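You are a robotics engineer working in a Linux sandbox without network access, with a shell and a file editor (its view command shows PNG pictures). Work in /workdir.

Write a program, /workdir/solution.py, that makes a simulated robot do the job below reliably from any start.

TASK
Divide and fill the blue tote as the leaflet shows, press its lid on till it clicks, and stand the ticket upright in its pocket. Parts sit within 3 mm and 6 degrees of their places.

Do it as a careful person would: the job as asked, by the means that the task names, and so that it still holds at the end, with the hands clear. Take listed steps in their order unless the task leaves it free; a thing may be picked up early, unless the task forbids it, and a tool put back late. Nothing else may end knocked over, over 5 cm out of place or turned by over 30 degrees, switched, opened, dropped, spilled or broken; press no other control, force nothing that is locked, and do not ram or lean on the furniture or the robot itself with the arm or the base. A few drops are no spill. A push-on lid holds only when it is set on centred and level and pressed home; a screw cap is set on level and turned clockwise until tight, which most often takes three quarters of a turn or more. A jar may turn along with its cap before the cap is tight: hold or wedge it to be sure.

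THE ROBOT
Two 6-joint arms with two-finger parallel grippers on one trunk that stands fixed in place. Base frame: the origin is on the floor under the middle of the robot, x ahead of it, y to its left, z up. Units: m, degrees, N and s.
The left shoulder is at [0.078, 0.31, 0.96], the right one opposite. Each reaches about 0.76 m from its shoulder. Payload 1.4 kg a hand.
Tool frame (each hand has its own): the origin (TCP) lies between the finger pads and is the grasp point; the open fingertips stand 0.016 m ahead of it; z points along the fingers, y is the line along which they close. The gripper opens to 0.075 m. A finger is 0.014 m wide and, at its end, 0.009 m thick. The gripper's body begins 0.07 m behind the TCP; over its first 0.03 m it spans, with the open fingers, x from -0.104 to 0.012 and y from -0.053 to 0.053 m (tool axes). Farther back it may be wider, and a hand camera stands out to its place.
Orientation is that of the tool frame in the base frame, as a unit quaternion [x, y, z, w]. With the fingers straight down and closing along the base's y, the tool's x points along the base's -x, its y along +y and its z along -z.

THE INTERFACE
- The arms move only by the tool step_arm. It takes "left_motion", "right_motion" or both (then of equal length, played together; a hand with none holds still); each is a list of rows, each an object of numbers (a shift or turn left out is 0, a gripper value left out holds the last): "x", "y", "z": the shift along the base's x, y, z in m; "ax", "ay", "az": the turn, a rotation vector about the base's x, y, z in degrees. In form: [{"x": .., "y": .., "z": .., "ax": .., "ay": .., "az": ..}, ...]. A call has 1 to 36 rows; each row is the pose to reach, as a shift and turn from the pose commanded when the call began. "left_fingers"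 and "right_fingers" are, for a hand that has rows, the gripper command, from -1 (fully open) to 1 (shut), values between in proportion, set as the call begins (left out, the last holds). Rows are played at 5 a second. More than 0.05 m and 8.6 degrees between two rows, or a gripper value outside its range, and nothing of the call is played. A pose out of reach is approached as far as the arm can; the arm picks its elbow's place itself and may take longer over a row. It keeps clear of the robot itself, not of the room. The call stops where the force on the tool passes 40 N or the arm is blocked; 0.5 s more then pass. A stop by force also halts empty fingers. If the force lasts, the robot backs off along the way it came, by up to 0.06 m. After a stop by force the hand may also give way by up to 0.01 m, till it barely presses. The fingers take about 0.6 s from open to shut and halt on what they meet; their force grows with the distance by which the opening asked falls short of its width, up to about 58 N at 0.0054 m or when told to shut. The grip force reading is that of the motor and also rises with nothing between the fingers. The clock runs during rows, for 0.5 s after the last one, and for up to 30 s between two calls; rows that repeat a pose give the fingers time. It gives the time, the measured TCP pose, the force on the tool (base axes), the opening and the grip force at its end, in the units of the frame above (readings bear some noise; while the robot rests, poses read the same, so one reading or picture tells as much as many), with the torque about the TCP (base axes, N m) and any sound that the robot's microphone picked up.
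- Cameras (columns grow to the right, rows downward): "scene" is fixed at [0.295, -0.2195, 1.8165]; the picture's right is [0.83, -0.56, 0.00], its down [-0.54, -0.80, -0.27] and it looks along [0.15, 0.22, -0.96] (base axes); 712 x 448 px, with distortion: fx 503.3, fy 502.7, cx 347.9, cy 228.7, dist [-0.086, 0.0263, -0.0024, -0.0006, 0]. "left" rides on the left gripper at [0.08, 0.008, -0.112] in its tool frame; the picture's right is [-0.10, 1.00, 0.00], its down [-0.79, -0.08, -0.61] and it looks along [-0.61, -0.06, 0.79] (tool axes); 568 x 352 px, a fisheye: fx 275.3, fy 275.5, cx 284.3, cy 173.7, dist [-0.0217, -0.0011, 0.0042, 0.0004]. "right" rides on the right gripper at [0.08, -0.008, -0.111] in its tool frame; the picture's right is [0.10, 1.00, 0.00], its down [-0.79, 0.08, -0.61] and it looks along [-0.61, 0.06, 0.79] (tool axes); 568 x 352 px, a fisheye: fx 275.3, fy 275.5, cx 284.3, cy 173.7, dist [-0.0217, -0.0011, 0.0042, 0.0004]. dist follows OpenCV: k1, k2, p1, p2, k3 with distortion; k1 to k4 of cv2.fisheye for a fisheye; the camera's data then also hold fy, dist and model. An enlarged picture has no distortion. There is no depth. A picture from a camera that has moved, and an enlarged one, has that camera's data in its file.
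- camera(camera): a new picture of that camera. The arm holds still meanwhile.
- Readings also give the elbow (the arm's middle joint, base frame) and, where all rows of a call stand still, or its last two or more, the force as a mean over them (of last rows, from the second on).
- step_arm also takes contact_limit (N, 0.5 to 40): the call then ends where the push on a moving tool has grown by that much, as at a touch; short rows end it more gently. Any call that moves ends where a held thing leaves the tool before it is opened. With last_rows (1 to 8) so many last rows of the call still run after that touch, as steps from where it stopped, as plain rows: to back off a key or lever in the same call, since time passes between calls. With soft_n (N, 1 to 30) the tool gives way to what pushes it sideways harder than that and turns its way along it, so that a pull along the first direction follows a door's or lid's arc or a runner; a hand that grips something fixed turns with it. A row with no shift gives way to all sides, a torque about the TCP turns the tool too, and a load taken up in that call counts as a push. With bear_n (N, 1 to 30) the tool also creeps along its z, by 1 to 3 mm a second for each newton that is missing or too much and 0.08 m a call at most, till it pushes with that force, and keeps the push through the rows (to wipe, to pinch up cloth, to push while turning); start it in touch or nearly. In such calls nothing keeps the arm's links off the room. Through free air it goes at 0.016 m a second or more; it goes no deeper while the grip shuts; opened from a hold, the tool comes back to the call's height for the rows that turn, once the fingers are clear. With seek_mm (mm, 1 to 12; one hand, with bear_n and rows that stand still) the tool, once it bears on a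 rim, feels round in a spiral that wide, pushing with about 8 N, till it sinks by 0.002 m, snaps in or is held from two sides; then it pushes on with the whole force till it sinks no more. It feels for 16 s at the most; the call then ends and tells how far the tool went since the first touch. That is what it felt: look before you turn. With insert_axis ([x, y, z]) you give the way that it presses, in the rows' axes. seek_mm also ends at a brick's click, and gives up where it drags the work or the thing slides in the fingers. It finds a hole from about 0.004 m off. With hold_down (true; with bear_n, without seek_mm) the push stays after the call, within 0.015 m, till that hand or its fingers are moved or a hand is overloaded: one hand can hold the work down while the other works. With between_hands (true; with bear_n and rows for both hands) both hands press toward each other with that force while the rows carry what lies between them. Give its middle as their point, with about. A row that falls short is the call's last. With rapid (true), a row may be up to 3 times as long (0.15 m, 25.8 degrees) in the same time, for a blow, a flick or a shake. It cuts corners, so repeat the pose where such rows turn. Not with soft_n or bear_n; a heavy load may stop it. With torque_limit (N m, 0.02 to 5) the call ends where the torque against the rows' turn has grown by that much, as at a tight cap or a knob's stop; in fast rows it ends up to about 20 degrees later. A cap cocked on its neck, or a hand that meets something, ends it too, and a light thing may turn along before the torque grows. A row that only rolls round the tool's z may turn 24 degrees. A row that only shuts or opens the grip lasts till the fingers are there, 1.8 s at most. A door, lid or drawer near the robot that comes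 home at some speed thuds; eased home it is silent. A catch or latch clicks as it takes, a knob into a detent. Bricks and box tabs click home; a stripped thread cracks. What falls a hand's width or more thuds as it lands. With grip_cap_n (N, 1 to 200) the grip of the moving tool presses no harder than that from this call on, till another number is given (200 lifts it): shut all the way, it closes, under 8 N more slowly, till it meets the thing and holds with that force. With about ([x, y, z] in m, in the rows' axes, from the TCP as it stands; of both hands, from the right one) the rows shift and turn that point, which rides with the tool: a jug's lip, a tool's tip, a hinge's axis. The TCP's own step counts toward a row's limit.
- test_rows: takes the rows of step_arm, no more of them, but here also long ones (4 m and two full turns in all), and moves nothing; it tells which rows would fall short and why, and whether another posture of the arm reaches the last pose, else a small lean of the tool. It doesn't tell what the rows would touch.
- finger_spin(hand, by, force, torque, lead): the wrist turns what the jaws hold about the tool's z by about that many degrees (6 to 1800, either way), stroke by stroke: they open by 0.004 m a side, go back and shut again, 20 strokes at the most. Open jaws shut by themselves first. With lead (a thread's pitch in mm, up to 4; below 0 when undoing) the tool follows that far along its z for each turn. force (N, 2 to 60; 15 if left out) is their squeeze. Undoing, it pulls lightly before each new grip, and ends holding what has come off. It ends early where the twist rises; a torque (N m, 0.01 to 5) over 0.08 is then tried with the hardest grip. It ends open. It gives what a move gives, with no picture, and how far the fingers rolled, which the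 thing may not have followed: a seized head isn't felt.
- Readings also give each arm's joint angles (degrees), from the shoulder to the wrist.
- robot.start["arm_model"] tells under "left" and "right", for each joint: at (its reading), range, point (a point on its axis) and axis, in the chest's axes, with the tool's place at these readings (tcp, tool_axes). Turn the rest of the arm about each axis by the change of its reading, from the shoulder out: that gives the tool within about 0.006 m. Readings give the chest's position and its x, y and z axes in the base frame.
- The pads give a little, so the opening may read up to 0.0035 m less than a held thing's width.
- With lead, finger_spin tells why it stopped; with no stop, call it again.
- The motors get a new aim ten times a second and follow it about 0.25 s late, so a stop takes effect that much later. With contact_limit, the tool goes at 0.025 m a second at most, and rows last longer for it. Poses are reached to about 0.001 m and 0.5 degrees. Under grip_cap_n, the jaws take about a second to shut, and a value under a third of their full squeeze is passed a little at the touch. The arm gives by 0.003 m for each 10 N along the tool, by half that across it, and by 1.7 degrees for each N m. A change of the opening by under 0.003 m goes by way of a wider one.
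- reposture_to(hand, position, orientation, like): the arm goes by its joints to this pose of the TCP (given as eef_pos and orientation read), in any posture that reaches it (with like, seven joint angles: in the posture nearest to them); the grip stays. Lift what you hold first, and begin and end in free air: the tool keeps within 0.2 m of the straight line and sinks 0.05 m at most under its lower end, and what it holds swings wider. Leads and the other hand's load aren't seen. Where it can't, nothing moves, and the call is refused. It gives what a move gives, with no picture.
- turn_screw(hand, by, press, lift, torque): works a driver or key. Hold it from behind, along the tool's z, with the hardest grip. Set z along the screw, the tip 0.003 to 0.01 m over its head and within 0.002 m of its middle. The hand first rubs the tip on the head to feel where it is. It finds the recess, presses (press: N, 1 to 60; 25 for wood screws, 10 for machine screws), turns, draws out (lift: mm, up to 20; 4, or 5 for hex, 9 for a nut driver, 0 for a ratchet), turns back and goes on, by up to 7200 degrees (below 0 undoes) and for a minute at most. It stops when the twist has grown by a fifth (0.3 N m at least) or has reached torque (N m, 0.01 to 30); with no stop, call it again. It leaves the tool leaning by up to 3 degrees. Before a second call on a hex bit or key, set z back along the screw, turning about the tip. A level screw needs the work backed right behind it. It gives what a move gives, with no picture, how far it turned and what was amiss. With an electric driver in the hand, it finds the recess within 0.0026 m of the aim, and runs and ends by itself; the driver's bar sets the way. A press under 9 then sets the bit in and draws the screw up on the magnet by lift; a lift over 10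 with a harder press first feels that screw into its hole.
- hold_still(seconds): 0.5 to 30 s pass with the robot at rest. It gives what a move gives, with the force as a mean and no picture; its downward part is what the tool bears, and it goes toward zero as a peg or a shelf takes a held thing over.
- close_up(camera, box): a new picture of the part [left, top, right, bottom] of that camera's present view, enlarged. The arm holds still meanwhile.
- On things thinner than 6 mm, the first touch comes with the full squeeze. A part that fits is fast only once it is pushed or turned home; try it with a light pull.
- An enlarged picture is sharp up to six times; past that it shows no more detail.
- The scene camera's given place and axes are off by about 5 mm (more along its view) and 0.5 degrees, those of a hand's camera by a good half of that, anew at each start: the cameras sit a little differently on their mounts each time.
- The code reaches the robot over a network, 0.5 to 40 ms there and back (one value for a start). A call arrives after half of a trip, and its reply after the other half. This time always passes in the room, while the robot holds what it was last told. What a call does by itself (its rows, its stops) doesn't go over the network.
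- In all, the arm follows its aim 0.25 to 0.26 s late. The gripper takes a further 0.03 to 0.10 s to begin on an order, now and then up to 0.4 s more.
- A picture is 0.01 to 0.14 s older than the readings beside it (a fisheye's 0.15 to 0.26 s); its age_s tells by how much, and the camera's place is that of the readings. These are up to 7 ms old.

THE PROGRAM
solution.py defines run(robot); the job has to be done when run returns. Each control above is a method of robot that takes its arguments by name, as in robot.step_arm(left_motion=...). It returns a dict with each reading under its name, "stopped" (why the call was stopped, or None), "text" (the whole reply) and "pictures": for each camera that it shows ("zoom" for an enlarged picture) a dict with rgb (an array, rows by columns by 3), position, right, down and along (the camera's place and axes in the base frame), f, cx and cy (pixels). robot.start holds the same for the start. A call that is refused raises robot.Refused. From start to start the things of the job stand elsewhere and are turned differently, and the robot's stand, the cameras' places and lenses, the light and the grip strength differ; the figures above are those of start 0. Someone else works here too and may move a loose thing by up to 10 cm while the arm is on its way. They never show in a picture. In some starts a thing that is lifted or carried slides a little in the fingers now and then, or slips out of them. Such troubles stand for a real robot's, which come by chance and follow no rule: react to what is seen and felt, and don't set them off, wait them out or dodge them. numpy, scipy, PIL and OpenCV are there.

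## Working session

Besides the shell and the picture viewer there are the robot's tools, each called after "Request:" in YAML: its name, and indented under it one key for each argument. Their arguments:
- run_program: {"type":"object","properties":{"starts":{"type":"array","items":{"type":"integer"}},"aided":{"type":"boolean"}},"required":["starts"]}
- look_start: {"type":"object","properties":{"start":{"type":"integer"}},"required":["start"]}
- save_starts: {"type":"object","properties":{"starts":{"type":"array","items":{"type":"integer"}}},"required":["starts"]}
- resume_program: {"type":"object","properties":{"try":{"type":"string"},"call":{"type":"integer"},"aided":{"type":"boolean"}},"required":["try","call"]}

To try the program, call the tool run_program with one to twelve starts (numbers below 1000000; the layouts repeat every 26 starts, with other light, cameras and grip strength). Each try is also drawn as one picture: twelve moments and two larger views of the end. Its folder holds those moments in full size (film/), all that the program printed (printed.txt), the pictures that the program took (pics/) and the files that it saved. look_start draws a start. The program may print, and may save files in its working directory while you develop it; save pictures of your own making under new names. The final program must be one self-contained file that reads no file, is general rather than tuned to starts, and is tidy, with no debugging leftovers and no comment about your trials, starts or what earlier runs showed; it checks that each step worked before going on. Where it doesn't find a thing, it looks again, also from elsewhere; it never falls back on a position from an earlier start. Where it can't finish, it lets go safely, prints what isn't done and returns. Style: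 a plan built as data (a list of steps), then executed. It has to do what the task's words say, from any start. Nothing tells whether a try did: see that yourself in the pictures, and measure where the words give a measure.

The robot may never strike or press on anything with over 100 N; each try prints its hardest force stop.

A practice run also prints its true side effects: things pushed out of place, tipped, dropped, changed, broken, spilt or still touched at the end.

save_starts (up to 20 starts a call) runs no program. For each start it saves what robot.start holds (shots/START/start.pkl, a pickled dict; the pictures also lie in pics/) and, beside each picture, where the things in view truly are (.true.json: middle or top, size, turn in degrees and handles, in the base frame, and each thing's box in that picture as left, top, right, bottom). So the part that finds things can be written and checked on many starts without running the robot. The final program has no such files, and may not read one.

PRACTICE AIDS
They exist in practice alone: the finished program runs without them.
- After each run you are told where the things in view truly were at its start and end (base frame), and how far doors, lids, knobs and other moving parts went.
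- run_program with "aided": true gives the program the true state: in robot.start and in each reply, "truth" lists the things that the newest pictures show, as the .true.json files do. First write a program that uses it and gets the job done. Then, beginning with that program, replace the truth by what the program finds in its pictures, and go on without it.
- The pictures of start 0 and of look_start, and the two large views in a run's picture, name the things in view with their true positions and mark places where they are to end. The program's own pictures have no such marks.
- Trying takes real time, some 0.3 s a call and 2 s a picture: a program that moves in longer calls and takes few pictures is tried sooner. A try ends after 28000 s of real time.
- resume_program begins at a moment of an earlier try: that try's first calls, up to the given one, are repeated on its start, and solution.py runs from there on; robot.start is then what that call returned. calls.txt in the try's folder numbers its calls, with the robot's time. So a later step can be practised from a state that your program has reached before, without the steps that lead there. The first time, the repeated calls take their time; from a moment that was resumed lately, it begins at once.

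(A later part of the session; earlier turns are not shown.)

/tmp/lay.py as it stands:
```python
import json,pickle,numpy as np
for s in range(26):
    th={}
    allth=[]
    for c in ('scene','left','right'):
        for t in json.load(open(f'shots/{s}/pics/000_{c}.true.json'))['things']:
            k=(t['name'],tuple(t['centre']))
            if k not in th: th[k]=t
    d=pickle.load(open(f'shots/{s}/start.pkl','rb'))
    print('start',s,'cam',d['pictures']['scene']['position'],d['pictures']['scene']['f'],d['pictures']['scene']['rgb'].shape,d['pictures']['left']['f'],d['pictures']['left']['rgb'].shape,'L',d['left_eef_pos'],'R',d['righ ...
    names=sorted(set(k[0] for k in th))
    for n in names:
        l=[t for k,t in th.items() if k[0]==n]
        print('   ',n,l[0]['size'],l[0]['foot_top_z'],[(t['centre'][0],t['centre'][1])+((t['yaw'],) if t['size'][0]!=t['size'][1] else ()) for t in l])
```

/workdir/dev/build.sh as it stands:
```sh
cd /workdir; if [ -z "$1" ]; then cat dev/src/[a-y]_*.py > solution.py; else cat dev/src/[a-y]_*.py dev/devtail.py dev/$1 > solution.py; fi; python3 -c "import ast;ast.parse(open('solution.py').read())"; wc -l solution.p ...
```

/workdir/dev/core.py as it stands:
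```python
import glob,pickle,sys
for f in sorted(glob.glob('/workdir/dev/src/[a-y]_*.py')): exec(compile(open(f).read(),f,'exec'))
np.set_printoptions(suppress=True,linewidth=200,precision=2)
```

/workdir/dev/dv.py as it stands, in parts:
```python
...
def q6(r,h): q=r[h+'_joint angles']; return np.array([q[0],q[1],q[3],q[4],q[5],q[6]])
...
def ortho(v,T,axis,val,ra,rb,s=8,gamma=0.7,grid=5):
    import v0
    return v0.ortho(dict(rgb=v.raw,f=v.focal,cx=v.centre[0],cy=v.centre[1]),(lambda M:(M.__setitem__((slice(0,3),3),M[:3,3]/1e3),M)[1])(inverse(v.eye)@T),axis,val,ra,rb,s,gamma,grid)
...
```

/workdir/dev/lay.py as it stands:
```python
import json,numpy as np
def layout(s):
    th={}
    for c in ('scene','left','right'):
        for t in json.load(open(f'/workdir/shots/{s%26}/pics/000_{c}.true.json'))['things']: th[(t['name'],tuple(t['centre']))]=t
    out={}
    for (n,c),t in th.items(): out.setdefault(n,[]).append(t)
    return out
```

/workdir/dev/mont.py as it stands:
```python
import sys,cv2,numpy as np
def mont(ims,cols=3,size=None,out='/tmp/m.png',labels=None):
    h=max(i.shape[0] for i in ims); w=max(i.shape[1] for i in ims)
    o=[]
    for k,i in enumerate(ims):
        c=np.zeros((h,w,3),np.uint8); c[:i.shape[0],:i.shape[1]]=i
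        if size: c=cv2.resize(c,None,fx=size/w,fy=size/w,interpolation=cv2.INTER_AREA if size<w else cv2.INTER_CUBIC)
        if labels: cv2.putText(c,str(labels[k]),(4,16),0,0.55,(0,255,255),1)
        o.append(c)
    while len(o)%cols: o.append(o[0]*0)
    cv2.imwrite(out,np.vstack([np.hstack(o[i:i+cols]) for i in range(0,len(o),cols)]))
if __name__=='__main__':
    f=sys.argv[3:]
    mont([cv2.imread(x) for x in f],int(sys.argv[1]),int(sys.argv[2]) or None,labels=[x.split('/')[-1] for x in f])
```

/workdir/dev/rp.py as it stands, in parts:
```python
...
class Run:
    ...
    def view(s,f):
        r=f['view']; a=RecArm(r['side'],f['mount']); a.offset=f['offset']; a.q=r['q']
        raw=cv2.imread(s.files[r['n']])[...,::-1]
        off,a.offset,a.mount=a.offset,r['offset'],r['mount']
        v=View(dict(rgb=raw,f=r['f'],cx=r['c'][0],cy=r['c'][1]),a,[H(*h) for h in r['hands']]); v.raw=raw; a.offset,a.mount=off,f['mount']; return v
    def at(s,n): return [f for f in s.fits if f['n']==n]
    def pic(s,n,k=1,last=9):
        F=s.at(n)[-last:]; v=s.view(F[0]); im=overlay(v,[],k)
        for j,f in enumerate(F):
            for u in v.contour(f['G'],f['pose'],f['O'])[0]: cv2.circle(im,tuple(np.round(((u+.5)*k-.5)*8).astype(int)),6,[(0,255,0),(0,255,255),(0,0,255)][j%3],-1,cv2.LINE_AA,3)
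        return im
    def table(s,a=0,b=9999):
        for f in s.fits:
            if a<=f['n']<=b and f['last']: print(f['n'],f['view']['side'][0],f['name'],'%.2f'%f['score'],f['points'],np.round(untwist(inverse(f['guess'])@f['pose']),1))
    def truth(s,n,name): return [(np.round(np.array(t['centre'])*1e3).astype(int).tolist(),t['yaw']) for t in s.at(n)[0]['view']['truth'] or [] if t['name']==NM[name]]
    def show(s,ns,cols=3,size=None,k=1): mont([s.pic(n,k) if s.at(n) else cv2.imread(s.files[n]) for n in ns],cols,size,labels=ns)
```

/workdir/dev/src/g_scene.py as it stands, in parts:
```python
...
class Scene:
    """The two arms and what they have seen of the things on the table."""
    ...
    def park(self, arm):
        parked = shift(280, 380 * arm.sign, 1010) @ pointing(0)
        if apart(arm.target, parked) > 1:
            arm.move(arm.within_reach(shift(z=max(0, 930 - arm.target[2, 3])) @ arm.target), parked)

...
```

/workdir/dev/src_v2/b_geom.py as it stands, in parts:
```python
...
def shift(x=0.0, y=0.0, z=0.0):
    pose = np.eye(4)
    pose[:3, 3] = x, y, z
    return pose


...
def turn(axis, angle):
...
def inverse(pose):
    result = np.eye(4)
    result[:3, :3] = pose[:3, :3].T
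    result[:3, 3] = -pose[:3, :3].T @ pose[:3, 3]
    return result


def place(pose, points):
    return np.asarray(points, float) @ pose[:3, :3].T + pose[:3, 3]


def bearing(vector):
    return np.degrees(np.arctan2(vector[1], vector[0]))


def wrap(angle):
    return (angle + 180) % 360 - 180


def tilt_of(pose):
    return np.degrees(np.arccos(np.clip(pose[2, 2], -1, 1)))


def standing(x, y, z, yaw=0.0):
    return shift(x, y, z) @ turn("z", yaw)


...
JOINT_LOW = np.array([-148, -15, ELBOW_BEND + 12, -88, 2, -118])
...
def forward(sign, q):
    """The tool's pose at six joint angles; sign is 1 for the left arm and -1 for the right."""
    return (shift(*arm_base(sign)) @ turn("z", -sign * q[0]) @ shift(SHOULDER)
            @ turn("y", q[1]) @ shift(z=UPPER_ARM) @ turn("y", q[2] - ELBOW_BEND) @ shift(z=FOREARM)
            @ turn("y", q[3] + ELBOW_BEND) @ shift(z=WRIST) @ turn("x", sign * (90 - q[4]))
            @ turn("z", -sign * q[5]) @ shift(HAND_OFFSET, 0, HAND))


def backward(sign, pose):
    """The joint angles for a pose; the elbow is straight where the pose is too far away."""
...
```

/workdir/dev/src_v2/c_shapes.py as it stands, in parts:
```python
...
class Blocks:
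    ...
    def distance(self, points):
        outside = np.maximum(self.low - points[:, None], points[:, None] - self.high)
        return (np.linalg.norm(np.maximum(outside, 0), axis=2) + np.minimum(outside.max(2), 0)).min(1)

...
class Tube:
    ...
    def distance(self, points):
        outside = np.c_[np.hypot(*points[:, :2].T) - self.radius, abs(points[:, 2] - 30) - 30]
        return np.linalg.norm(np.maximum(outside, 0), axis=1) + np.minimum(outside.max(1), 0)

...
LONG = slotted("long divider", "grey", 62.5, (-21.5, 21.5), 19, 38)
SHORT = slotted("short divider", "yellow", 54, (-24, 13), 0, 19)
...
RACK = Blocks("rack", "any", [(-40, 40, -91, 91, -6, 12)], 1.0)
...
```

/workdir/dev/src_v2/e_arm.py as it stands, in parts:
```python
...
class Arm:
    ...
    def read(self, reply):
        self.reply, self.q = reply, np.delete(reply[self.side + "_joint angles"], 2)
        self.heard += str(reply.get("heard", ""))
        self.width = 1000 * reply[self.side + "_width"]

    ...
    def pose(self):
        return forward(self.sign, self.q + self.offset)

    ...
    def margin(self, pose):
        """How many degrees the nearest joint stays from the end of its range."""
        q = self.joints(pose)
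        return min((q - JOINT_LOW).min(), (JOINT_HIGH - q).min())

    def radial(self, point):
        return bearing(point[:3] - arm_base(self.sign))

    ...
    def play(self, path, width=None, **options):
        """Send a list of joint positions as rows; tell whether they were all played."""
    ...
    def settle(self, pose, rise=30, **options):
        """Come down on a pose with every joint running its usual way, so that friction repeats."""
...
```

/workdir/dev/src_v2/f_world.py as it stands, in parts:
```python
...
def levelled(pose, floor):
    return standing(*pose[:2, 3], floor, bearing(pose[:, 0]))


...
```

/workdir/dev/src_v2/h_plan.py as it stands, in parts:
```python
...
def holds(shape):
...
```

View /tmp/m.png

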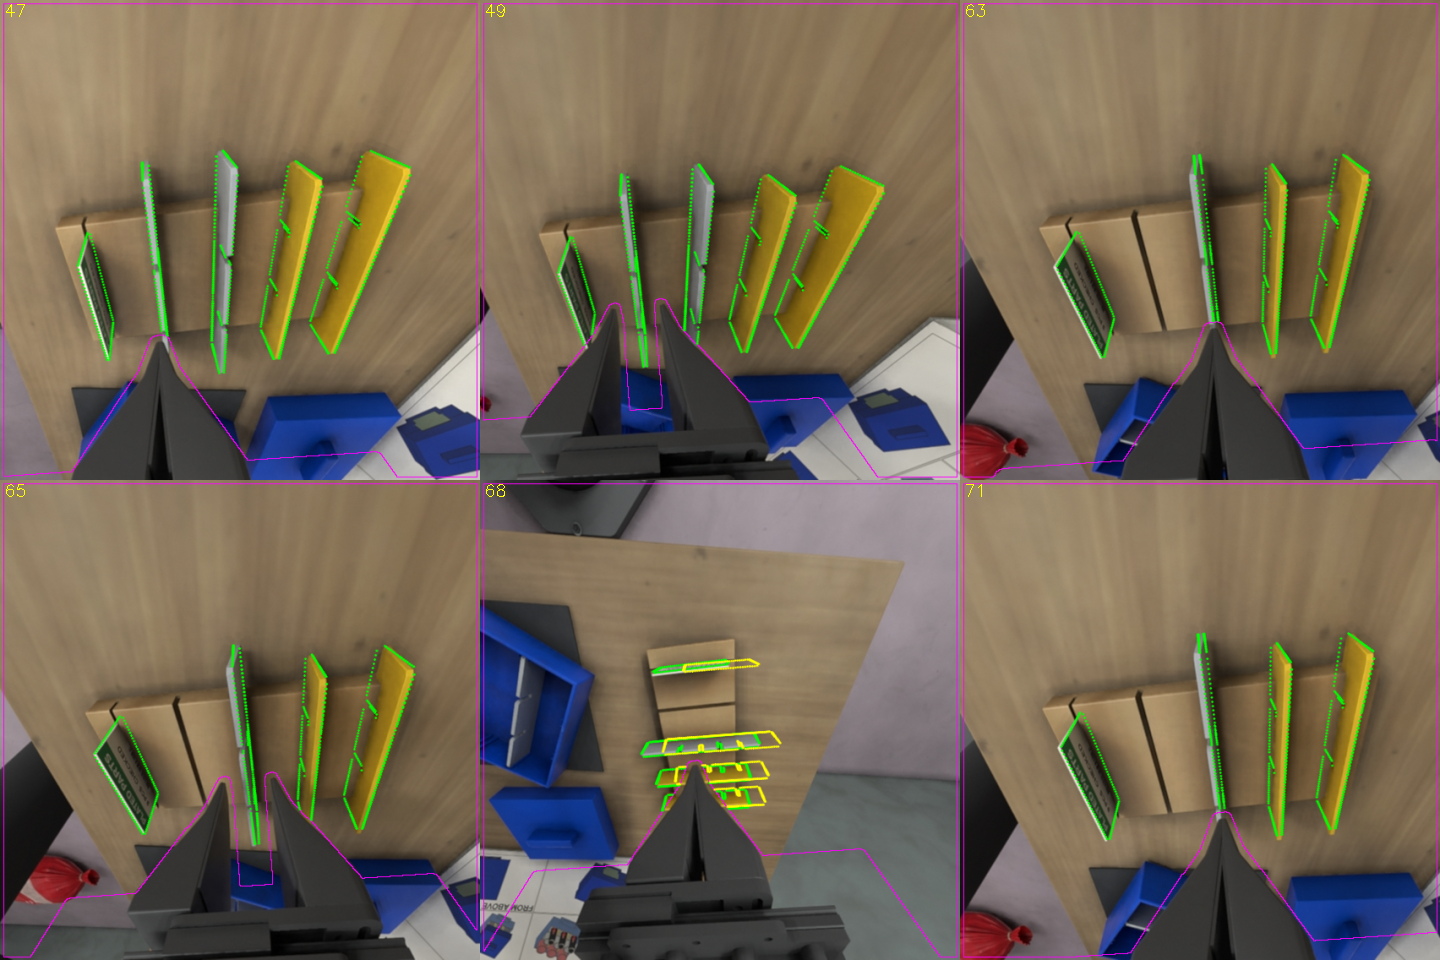

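```bash
cd /workdir/dev; grep -E "^#([7-9][0-9]|1[0-2][0-9]) (hover rack|width|down|TAKE|DRAW|trouble)" ../runs/027_start36/notes.txt | head -40; python3 - <<'E'
from rp import *
r=Run('027_start36'); 
ns=sorted({f['n'] for f in r.fits if f['name']=='rack' and f['last'] and 60<f['n']<200})
for n in ns: print(n,[round(f['score'],2) for f in r.at(n)],r.truth(n,'ticket'))
a=[r.pic(n) for n in (ns[1],ns[2],ns[-6])]
r=Run('027_start26'); ms=sorted({f['n'] for f in r.fits if f['name']=='ticket' and f['last']}); r.table(ms[0],ms[2]); print(ms,[ (n,r.files[n][-12:]) for n in r.files if ms[0]-3<n<ms[0]+12])
k=[n for n in r.files if n>=ms[0]][:3]
mont(a+[r.pic(n) if r.at(n) else cv2.imread(r.files[n]) for n in k],3,480,labels=[ns[1],ns[2],ns[-6]]+k)
E
```

```text
#73 down [-1.1  0.2 -0.3  0.2 -0.1 -0.3]
#74 width 1.9
#80 TAKE long divider left 10 3.2
#82 hover rack [ 0.1  1.2 -2.4  1.4  0.3 -0. ]
#84 hover rack [-0.1  0.1  1.  -0.3  0.4 -0.2]
#85 down [-0.3 -0.2  0.8 -0.1  0.3 -0.3]
#86 width 1.9
#99 TAKE long divider left 20 3.8
#102 hover rack [-3.4 -6.1 -6.1  2.1  0.7 -0.6]
#109 hover rack [ 1.4 -1.   1.1  0.1  0.2 -0.2]
#111 hover rack [ 1.6  3.6  0.6 -0.5 -0.1  0. ]
#128 hover rack [ 2.  -3.9  2.4  0.7  1.1 -0.7]
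82 [0.54] [([492, 357, 768], -106.0)]
84 [0.55] [([492, 357, 768], -106.0)]
102 [0.58] [([491, 356, 768], -105.0)]
104 [0.15] [([491, 356, 768], -105.0)]
107 [0.57] [([491, 356, 768], -105.0)]
109 [0.57] [([491, 356, 768], -105.0)]
111 [0.56] [([491, 356, 768], -105.0)]
113 [0.33] [([491, 356, 768], -105.0)]
118 [0.4, 0.29] [([491, 356, 768], -105.0)]
121 [0.55, 0.38] [([491, 356, 768], -105.0)]
124 [0.1] [([491, 356, 768], -105.0)]
126 [0.56, 0.18] [([491, 356, 768], -105.0)]
128 [0.56] [([491, 356, 768], -105.0)]
130 [0.59] [([491, 356, 768], -105.0)]
137 [0.04] [([429, 366, 768], -109.0)]
139 [0.47, 0.12] [([429, 366, 768], -109.0)]
141 [0.31, 0.24] [([429, 366, 768], -109.0)]
144 [0.44, 0.2] [([429, 366, 768], -109.0)]
147 [0.04] [([429, 366, 768], -109.0)]
149 [0.48, 0.13] [([429, 366, 768], -109.0)]
151 [0.3, 0.25] [([429, 366, 768], -109.0)]
154 [0.45, 0.37] [([429, 366, 768], -109.0)]
157 [0.04] [([429, 366, 768], -109.0)]
159 [0.48, 0.14] [([429, 366, 768], -109.0)]
161 [0.29, 0.35] [([429, 366, 768], -109.0)]
164 [0.43, 0.37] [([429, 366, 768], -109.0)]
167 [0.04] [([429, 366, 768], -109.0)]
169 [0.48, 0.12] [([429, 366, 768], -109.0)]
171 [0.27, 0.36] [([429, 366, 768], -109.0)]
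174 [0.43, 0.26] [([429, 366, 768], -109.0)]
508 l ticket 0.42 104 [-0.4 -2.5 -2.   0.2 -0.1  0.7]
510 l ticket 0.13 104 [ 1.4  2.1 -1.6 -0.9  0.8  1. ]
510 l ticket 0.32 104 [ 5.6 -3.7  7.  -2.7 -0.1 -1.2]
512 l ticket 0.35 104 [-2.3  0.3  3.2 -0.1 -1.5  2.5]
512 l ticket 0.39 104 [ 0.6 -2.6 -1.5 -0.   1.6  2.5]
[508, 510, 512, 515, 518, 520, 522, 525, 528, 530, 532, 535, 538, 540, 542, 545, 548, 550, 552, 555] [(508, '558_zoom.png'), (510, '560_zoom.png'), (512, '562_zoom.png'), (515, '565_zoom.png'), (518, '568_zoom.png')]
```

View /tmp/m.png

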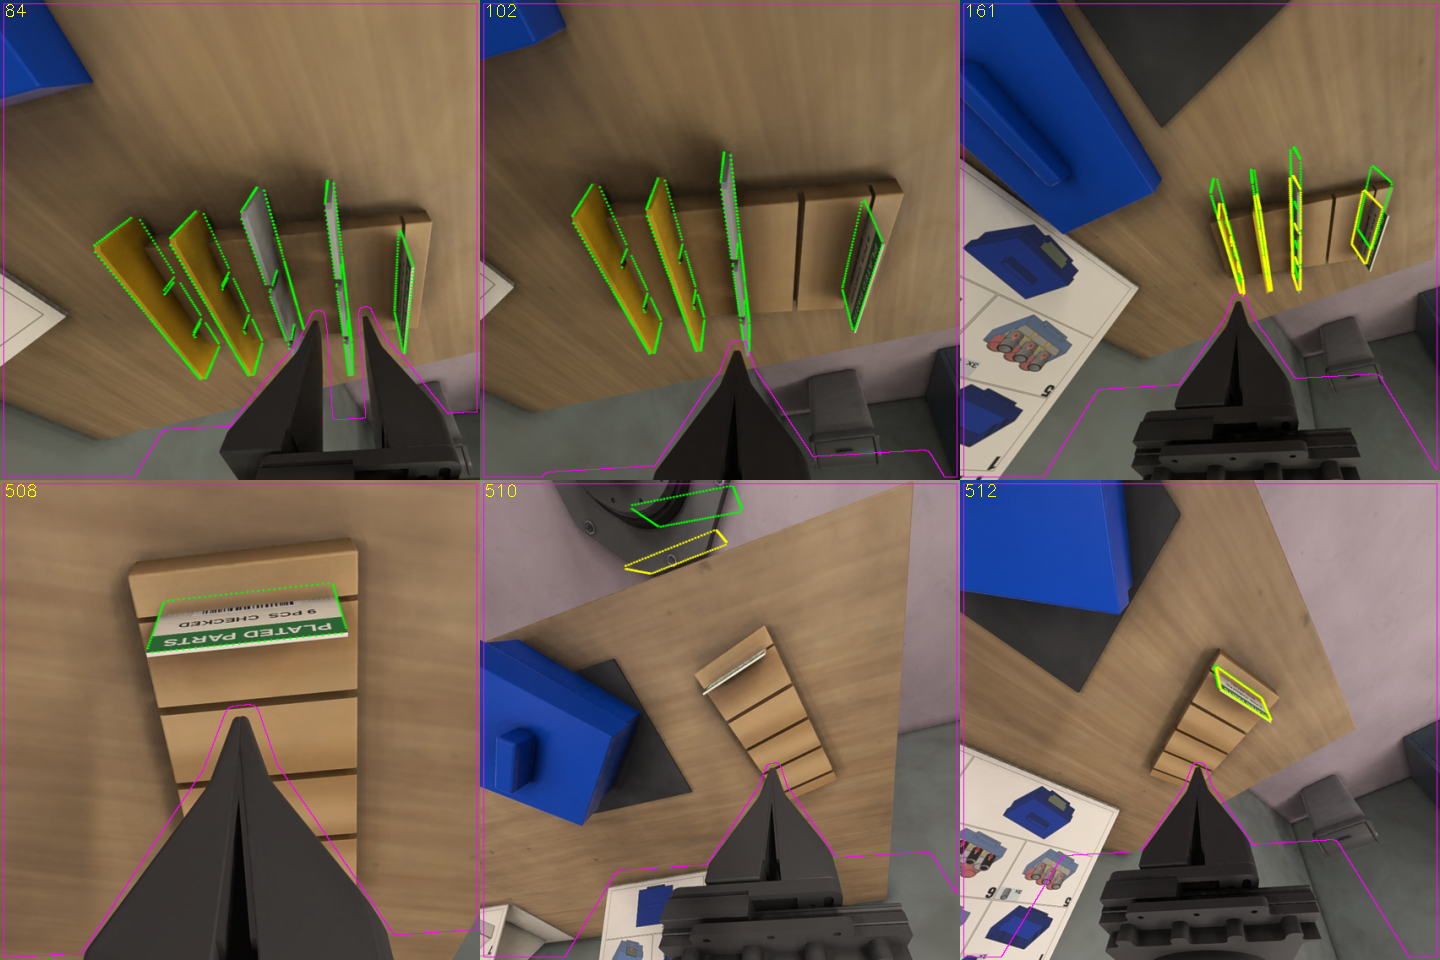

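```bash
cd /workdir/dev; grep -E "^#(99|10[0-4]|11[01]|12[7-9]|13[0-7]) " ../runs/027_start36/notes.txt; python3 - <<'E'
from rp import *
r=Run('027_start36'); 
for n in (101,103,110,112,127,129,131,132,133,134): c=r.calls[n]; print(n,q6(c,'left'),np.round(forward(1,q6(c,'left'))[:3,3]),c['left_ft_force'],c['left_width'],c['stopped'])
r.table(102,130); r.show([104,111,113,124,128,130],3,480)
E
```

```text
#99 PLACED long divider (True, True) [ 0.  10.8  3.8] [ 0.  -2.2 -0.2 -3.1 -0.  -0.1]
#99 TAKE long divider left 20 3.8
#101 miss [-0.4 -1.3  2.8 -1.8 -1.3 -0.1] [-0.   7.3 -6.9 -0.5 -0.  -0. ]
#102 hover rack [-3.4 -6.1 -6.1  2.1  0.7 -0.6]
#103 miss [-0.1 -1.1  2.6 -1.  -0.3 -0.2] [-0.   2.7  2.6 -5.3 -0.  -0. ]
#110 miss [ 0.2 -0.1 -0.3  0.   0.2  0.3] [-0.   2.   4.1 -6.1 -0.  -0. ]
#111 hover rack [ 1.6  3.6  0.6 -0.5 -0.1  0. ]
#127 miss [-0.3  0.5 -1.4  0.6 -1.1  0.3] [-0.   5.4 -2.5 -2.8 -0.  -0. ]
#128 hover rack [ 2.  -3.9  2.4  0.7  1.1 -0.7]
#129 miss [-0.1 -0.6  0.7 -0.3 -0.2 -0.1] [-0.   4.5 -1.  -3.6 -0.  -0. ]
#130 hover rack [-1.7  1.3 -4.7  0.2  0.2 -0.1]
#131 down [11.7 10.9 22.8 -2.9  1.2  1. ]
#132 width 0.1
#134 trouble the fingers missed the long divider
#135 TAKE long divider left 30 4.3
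#136 miss [ 0.1  0.4  0.4 -0.4  0.   0.4] [-0.1  5.7 -3.1 -2.6 -0.  -0.1]
101 [ -1.5  68.3  28.8  82.5 108.4  70.9] [562. 326. 842.] [4.9, 1.2, 2.2] 0.0 None
103 [ -1.2  71.6  31.4  79.1 109.5  71.1] [559. 326. 803.] [-5.3, 0.6, -0.1] 0.0237 None
110 [ -0.9  70.7  29.7  78.8 110.   71.6] [570. 325. 817.] [-8.5, -0.4, -1.2] 0.0238 None
112 [ -1.1  74.   22.7  81.7 109.6  71.2] [576. 326. 819.] [2.9, 0.1, 1.4] 0.0238 None
127 [ -1.3  69.1  26.4  83.6 108.6  71.6] [566. 324. 845.] [2.6, 0.2, 1.4] 0.0 None
129 [ -1.2  70.1  30.6  78.6 109.6  71.2] [568. 327. 819.] [-2.8, 0.4, 0.6] 0.024 None
131 [ -1.2  82.5  18.8  81.4 109.6  71.2] [567. 327. 762.] [5.1, 0.9, -1.9] 0.024 None
132 [ -1.2  80.5  17.9  80.2 109.7  71.1] [583. 327. 782.] [-3.1, -0.2, 0.2] 0.0001 None
133 [ -1.1  81.9  16.1  80.7 109.9  71.7] [583. 327. 778.] [2.9, 0.6, -1.0] 0.0236 None
134 [ -1.   66.   30.4  81.8 110.1  72. ] [565. 326. 855.] [-9.3, 0.7, -2.6] 0.024 None
102 l rack 0.58 753 [ 1.1 -4.1 -8.4 -1.6 -0.4  0.3]
104 l rack 0.15 733 [ 1.2 11.9  0.1  0.7  0.3 -1.2]
107 l rack 0.57 346 [ 1.1  1.9  0.4  0.9  0.  -3.2]
109 l rack 0.57 741 [-5.7 13.9  3.1 -0.3  0.1 -0. ]
111 l rack 0.56 721 [-2.   8.8  3.6  0.9  0.2 -0. ]
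113 l rack 0.33 733 [  2.9 -11.6  -8.1  -0.2   0.4   0.2]
118 l rack 0.40 764 [  1.    5.4 -11.2   0.1  -0.3  -3.3]
118 l rack 0.29 771 [ -0.8  -5.7 -10.2   1.6   2.1   0.8]
121 l rack 0.55 769 [ 3.6 -1.   3.  -0.5  0.3  2.2]
121 l rack 0.38 755 [ -4.1  11.5 -10.6   2.9   2.8  -0.5]
124 l rack 0.10 704 [ 2.2 -5.8  0.9  0.3 -0.2  0.5]
126 l rack 0.56 450 [-0.5 -0.3  1.5  0.9  0.   1.8]
126 l rack 0.18 512 [-7.5 -1.6  1.4 -2.3 -1.2  0.9]
128 l rack 0.56 732 [-6.3 15.1  4.4 -0.2  0.1  0. ]
130 l rack 0.59 753 [ 1.7 -4.2 -2.8  0.1  0.  -0. ]
```

View /tmp/m.png

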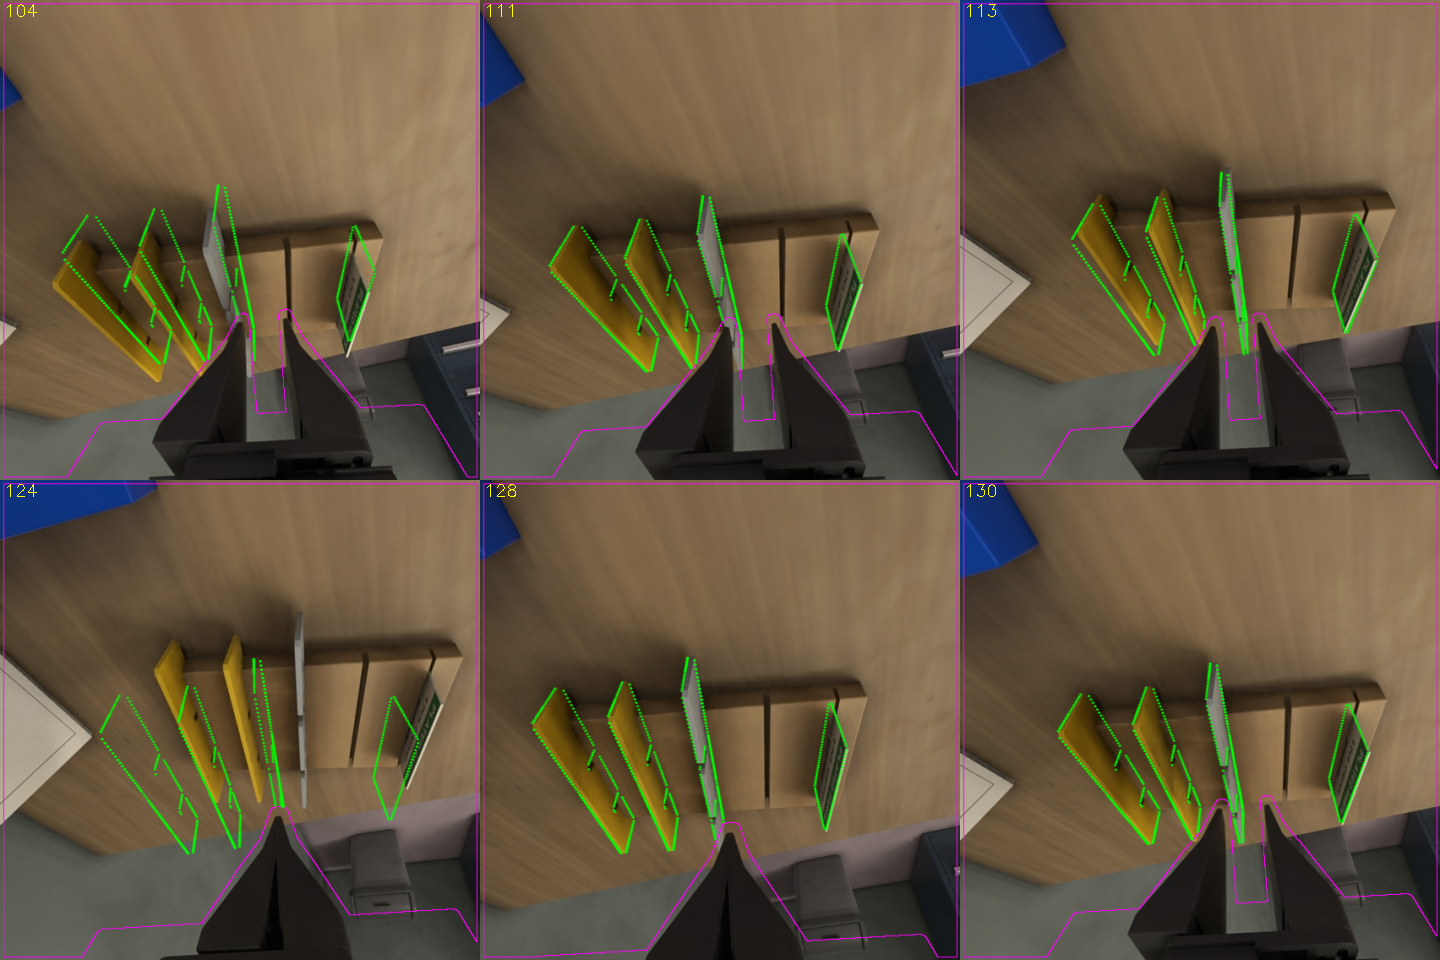

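```bash
cd /workdir/dev; cat > x14.py <<'E'
def main(robot):
    w=Scene(robot); out=[]
    for arm,q3,q4,q5 in ((w.left,80,109,71),(w.left,55,90,0),(w.right,60,90,0)):
        for q2 in (55,46,40,35,30,25):
            q=np.array([5,0,q2,q3,q4,q5],float); q[1]=min(np.arange(30,90,.5),key=lambda a:abs(forward(arm.sign,np.r_[5,a,q[2:]])[2,3]-880))
            arm.settle(forward(arm.sign,q),15); rec=[np.r_[arm.q,arm.pose[:3,3]]]
            for k in range(8):
                arm.play([backward(arm.sign,arm.aim)]) if k<4 else arm.read(robot.hold_still(seconds=0.6)); rec.append(np.r_[arm.q,arm.pose[:3,3]])
            out.append((arm.side,q,np.array(rec)))
        w.park(arm)
    pickle.dump(out,open('fr.pkl','wb'))
E
sh build.sh x14.py
```

```text
1393 solution.py
```

Request:
run_program:
  starts: [36]
  aided: true

```text
start 36: the program ran to its end; ended at 67 s after 55 calls; force stops 0; side effects: none; picture: runs/028_start36/film.png
truly, at the start (base frame, m): blue tote middle [0.477, 0.09, 0.765], turned -90.0 degrees; long divider middle [0.528, 0.346, 0.765], turned -106.0 degrees; short divider middle [0.601, 0.326, 0.765], turned -106.0 degrees; long divider middle [0.565, 0.336, 0.765], turned -106.0 degrees; short divider middle [0.638, 0.316, 0.765], turned -106.0 degrees; blacked spacer tube middle [0.584, -0.143, 0.77], turned -69.0 degrees; blacked spacer tube middle [0.377, 0.013, 0.77], turned -47.0 degrees; blacked spacer tube middle [0.492, -0.185, 0.77], turned 158.0 degrees; grooved chrome ferrule middle [0.511, -0.112, 0.77], turned 67.0 degrees; grooved chrome ferrule middle [0.396, -0.047, 0.77], turned -8.0 degrees; grooved chrome ferrule middle [0.628, -0.023, 0.77], turned -80.0 degrees; anodised grip sleeve middle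 [0.76, -0.183, 0.77], turned 106.0 degrees; anodised grip sleeve middle [0.635, -0.264, 0.77], turned -23.0 degrees; anodised grip sleeve middle [0.479, -0.273, 0.77], turned -80.0 degrees; batch ticket middle [0.492, 0.357, 0.768], turned -106.0 degrees; tote lid middle [0.642, 0.137, 0.767], turned 79.0 degrees
truly, at the end (base frame, m): blue tote middle [0.477, 0.09, 0.765], turned -90.0 degrees; long divider middle [0.528, 0.346, 0.765], turned -106.0 degrees; short divider middle [0.601, 0.326, 0.765], turned -106.0 degrees; long divider middle [0.565, 0.336, 0.765], turned -106.0 degrees; short divider middle [0.638, 0.316, 0.765], turned -106.0 degrees; blacked spacer tube middle [0.584, -0.143, 0.77], turned -69.0 degrees; blacked spacer tube middle [0.377, 0.013, 0.77], turned -47.0 degrees; blacked spacer tube middle [0.492, -0.185, 0.77], turned 158.0 degrees; grooved chrome ferrule middle [0.511, -0.112, 0.77], turned 67.0 degrees; grooved chrome ferrule middle [0.396, -0.047, 0.77], turned -8.0 degrees; grooved chrome ferrule middle [0.628, -0.023, 0.77], turned -80.0 degrees; anodised grip sleeve middle [0.76, -0.183, 0.77], turned 106.0 degrees; anodised grip sleeve middle [0.635, -0.264, 0.77], turned -23.0 degrees; anodised grip sleeve middle [0.479, -0.273, 0.77], turned -80.0 degrees; batch ticket middle [0.492, 0.357, 0.768], turned -106.0 degrees; tote lid middle [0.642, 0.137, 0.767], turned 79.0 degrees
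Traceback (most recent call last):
  File "solution.py", line 704, in park
    arm.move(arm.within_reach(shift(z=max(0, 930 - arm.target[2, 3])) @ arm.target), parked)
    ~~~~~~~~^^^^^^^^^^^^^^^^^^^^^^^^^^^^^^^^^^^^^^^^^^^^^^^^^^^^^^^^^^^^^^^^^^^^^^^^^^^^^^^^
  File "solution.py", line 548, in move
    return self.play(path[1:-1] + path[-1:] * rest, **options)
           ~~~~~~~~~^^^^^^^^^^^^^^^^^^^^^^^^^^^^^^^^^^^^^^^^^^
  File "solution.py", line 526, in play
    raise Trouble(f"the {self.side} arm stopped: {self.reply['stopped']}")
<run_path>.Trouble: the left arm stopped: stopped in row 13 (left hand): the arm was blocked; the commanded pose is now the measured one
calls 55 time 67.3
```

```bash
cd /workdir/dev; python3 - <<'E'
from core import *
np.set_printoptions(precision=1)
for side,q,rec in pickle.load(open(glob.glob('../runs/028*/fr.pkl')[0],'rb')):
    print(side,q[1:4],'q2',rec[:,2],'z',rec[:,8]-880, 'x',np.ptp(rec[:,6]).round(1))
E
```

```text
Traceback (most recent call last):
  File "<stdin>", line 3, in <module>
IndexError: list index out of range
```

```bash
cd /workdir/dev; python3 - <<'E'
from dv import *
np.set_printoptions(precision=1)
C=pickle.load(open(glob.glob('../runs/028*/log.pkl')[0],'rb'))[1]
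for k in range(6):
    R=np.array([np.r_[q6(c,'left'),forward(1,q6(c,'left'))[:3,3]] for n,c in C[9*k:9*k+9]])
    print('q2',R[:,2],'z',R[:,8]-880,'x',np.ptp(R[:,6]).round(1))
print(C[-2][1]['text']); print(C[-1][1]['text'])
E
```

```text
q2 [55.6 56.7 56.5 56.5 56.5 56.5 56.5 56.5 56.4] z [4.1 1.  0.4 0.4 0.4 0.4 0.4 0.4 0.8] x 1.9
q2 [47.  47.  47.  47.  47.  47.  47.1 47.1 47.1] z [-2.1 -2.9 -2.9 -2.9 -2.9 -2.9 -3.3 -3.3 -3.3] x 0.6
q2 [41.8 41.8 41.7 41.7 41.7 41.7 41.6 41.6 41.6] z [-6.  -6.  -5.5 -5.5 -5.5 -5.5 -5.1 -5.1 -5.1] x 0.7
q2 [36.  36.  36.  36.  36.  36.  36.  36.  35.9] z [1.1 0.2 0.2 0.2 0.2 0.2 0.2 0.2 0.7] x 1.4
q2 [29.7 29.7 29.7 29.7 29.7 29.7 29.6 29.6 29.6] z [5.5 3.6 3.6 3.6 3.6 3.6 4.1 4.1 4.1] x 1.7
q2 [19.9 20.  20.5 20.5 20.5 20.5 20.6 20.6 20.6] z [-21.1 -21.5 -23.6 -23.6 -23.6 -23.6 -23.2 -23.2 -23.2] x 0.9
time: 63.7
left_eef_pos: [0.5843, 0.2692, 0.8563]
left_orientation: [-0.543, 0.822, 0.104, 0.14]
left_ft_force: [6.6, -0.8, -1.4]
left_mean force: [6.05, -0.21, -1.02]
left_ft_torque: [-0.05, 0.06, -0.07]
left_width: 0.0751
left_grip_force: 0.1
left_joint angles: [5.2, 70.7, 0.0, 20.6, 83.2, 109.3, 71.1]
left_elbow: [0.3274, 0.2764, 1.0477]
right_eef_pos: [0.2795, -0.4422, 0.9639]
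right_orientation: [0.002, 1.0, -0.001, -0.002]
right_ft_force: [-0.2, 0.3, -0.6]
right_mean force: [-0.06, 0.12, 0.01]
right_ft_torque: [0.0, 0.01, -0.01]
right_width: 0.0751
right_grip_force: 0.0
right_joint angles: [-28.3, 6.2, 0.0, 101.9, 72.1, 90.3, -28.2]
right_elbow: [0.1023, -0.3246, 1.2217]
chest position: [-0.0004, 0.0001, 0.9604]
chest axes: [[1.0, 0.0, 0.0], [0.0, 1.0, 0.0], [0.0, 0.0, 1.0]]
time: 67.3
left_eef_pos: [0.291, 0.3811, 1.0131]
left_orientation: [-0.006, 0.999, 0.005, 0.031]
left_ft_force: [-3.3, -1.8, -4.5]
left_ft_torque: [0.0, -0.05, -0.01]
left_width: 0.0751
left_grip_force: 0.1
left_joint angles: [-16.7, 0.3, 0.0, 96.4, 79.8, 89.6, -15.9]
left_elbow: [0.0802, 0.3059, 1.2227]
right_eef_pos: [0.2795, -0.4422, 0.9639]
right_orientation: [0.002, 1.0, -0.001, -0.002]
right_ft_force: [-0.1, -0.1, 0.3]
right_ft_torque: [-0.01, 0.03, 0.03]
right_width: 0.0751
right_grip_force: 0.0
right_joint angles: [-28.3, 6.2, 0.0, 101.9, 72.1, 90.3, -28.2]
right_elbow: [0.1023, -0.3246, 1.2217]
left joints allow a turn about the tool's z of: [100.0, -140.0]
chest position: [-0.0004, 0.0001, 0.9604]
chest axes: [[1.0, 0.0, 0.0], [0.0, 1.0, 0.0], [0.0, 0.0, 1.0]]
stops so far: 1
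stopped in row 13 (left hand): the arm was blocked; the commanded pose is now the measured one
```

```bash
cd /workdir/dev; cat > a6.py <<'E'
from dv import *
JOINT_LOW[2]=35
class A(Arm):
    def __init__(s,sign): s.sign=sign; s.offset=np.zeros(6); s.side='left' if sign>0 else 'right'
arm=A(1)
for L in range(26):
    T=layout(L); tk=T['batch ticket'][0]; P=standing(tk['centre'][0]*1e3,tk['centre'][1]*1e3,746,tk['yaw'])@shift(y=76); rad=arm.radial(P[:,3]); rel=wrap(bearing(P[:,1])-rad)
    row=[]
    for ang in (0,10,20):
        need=[]
        for shape,y in ((LONG,-38),(LONG,0),(SHORT,38),(SHORT,76)):
            for d in range(0,200,4):
                R=shift(*-d*turn('z',rad)[:3,0])@P@turn('z',np.sign(rel)*ang)@shift(y=y)
                if max(min(arm.margin(R@h.pose),arm.margin(shift(z=28)@R@h.pose)) for h in holds(shape) if 180-tilt_of(h.pose)<31)>3: break
            need.append(d)
        row.append(need)
    near=min((RACK.distance(place(inverse(P@shift(y=-60)),[np.array(t['centre'])*1e3-[0,0,20]]))[0],n[:8]) for n in T if 'tube' in n or 'sleeve' in n or 'ferrule' in n for t in T[n])
    print('%2d r=%d rel %3d'%(L,np.hypot(*(P[:2,3]-[60,300])),rel),row,'%d'%near[0])
E
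python3 a6.py
```

```text
 0 r=458 rel  22 [[0, 0, 0, 0], [0, 0, 0, 0], [0, 0, 0, 0]] 31
 1 r=333 rel -44 [[0, 0, 0, 0], [0, 0, 0, 0], [0, 0, 0, 0]] 222
 2 r=335 rel   1 [[0, 0, 0, 0], [0, 0, 0, 0], [0, 0, 0, 0]] 320
 3 r=369 rel  21 [[0, 0, 0, 0], [0, 0, 0, 0], [0, 0, 0, 0]] 108
 4 r=390 rel -23 [[0, 0, 0, 0], [0, 0, 0, 0], [0, 0, 0, 0]] 159
 5 r=405 rel -24 [[0, 0, 0, 0], [0, 0, 0, 0], [0, 0, 0, 0]] 101
 6 r=357 rel   0 [[0, 0, 0, 0], [0, 0, 0, 0], [0, 0, 0, 0]] 57
 7 r=323 rel   6 [[0, 0, 0, 0], [0, 0, 0, 0], [0, 0, 0, 0]] 329
 8 r=270 rel   2 [[0, 0, 0, 0], [0, 0, 0, 0], [0, 0, 0, 0]] 338
 9 r=458 rel  -9 [[0, 0, 0, 12], [0, 0, 0, 0], [0, 0, 0, 0]] -1
10 r=505 rel -20 [[0, 0, 0, 36], [0, 0, 0, 12], [0, 0, 0, 4]] 314
11 r=326 rel  -4 [[0, 0, 0, 0], [0, 0, 0, 0], [0, 0, 0, 0]] 347
12 r=410 rel -44 [[0, 0, 0, 0], [0, 0, 0, 0], [0, 0, 0, 0]] 308
13 r=361 rel   7 [[0, 0, 0, 0], [0, 0, 0, 0], [0, 0, 0, 0]] 148
14 r=354 rel  12 [[0, 0, 0, 0], [0, 0, 0, 0], [0, 0, 0, 0]] 56
15 r=386 rel -15 [[0, 0, 0, 0], [0, 0, 0, 0], [0, 0, 0, 0]] 354
16 r=303 rel   0 [[0, 0, 0, 0], [0, 0, 0, 0], [0, 0, 0, 0]] 301
17 r=428 rel  37 [[0, 0, 0, 0], [0, 0, 0, 0], [0, 0, 0, 0]] 252
18 r=424 rel -12 [[0, 0, 0, 0], [0, 0, 0, 0], [0, 0, 0, 0]] 289
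19 r=428 rel -15 [[0, 0, 0, 0], [0, 0, 0, 0], [0, 0, 0, 0]] 359
20 r=354 rel -12 [[0, 0, 0, 0], [0, 0, 0, 0], [0, 0, 0, 0]] 62
21 r=404 rel  17 [[0, 0, 0, 0], [0, 0, 0, 0], [0, 0, 0, 0]] 91
22 r=453 rel   0 [[0, 0, 0, 16], [0, 0, 0, 4], [0, 0, 0, 0]] 324
23 r=526 rel -39 [[0, 0, 0, 24], [0, 0, 0, 4], [0, 0, 0, 0]] 106
24 r=450 rel   0 [[0, 0, 0, 16], [0, 0, 0, 0], [0, 0, 0, 0]] 295
25 r=500 rel  31 [[0, 0, 0, 4], [0, 0, 0, 0], [0, 0, 0, 0]] 247
```

```bash
cd /workdir/dev; python3 - <<'E'
from rp import *
r=Run('027_start26'); f=r.at(508)[0]; v=r.view(f); g=r.at(510)[0]; v2=r.view(g)
P=levelled(f['guess'],746)@shift(y=76)
if P[0,3]<f['guess'][0,3]: P=levelled(f['guess'],746)@turn('z',180)@shift(y=76)
print(P[:3,3],r.truth(508,'ticket'),[t for t in f['view']['truth'] if 'stand' in t['name']])
a=ortho(v,P,2,12,(-55,55),(-105,105),4); b=ortho(v2,P,2,12,(-55,55),(-105,105),4); c=ortho(r.view(r.at(512)[0]),P,2,12,(-55,55),(-105,105),4)
mont([a,b,c],3)
E
```

```text
[587.53 235.35 746.  ] [([431, 209, 768], -75.0)] []
```

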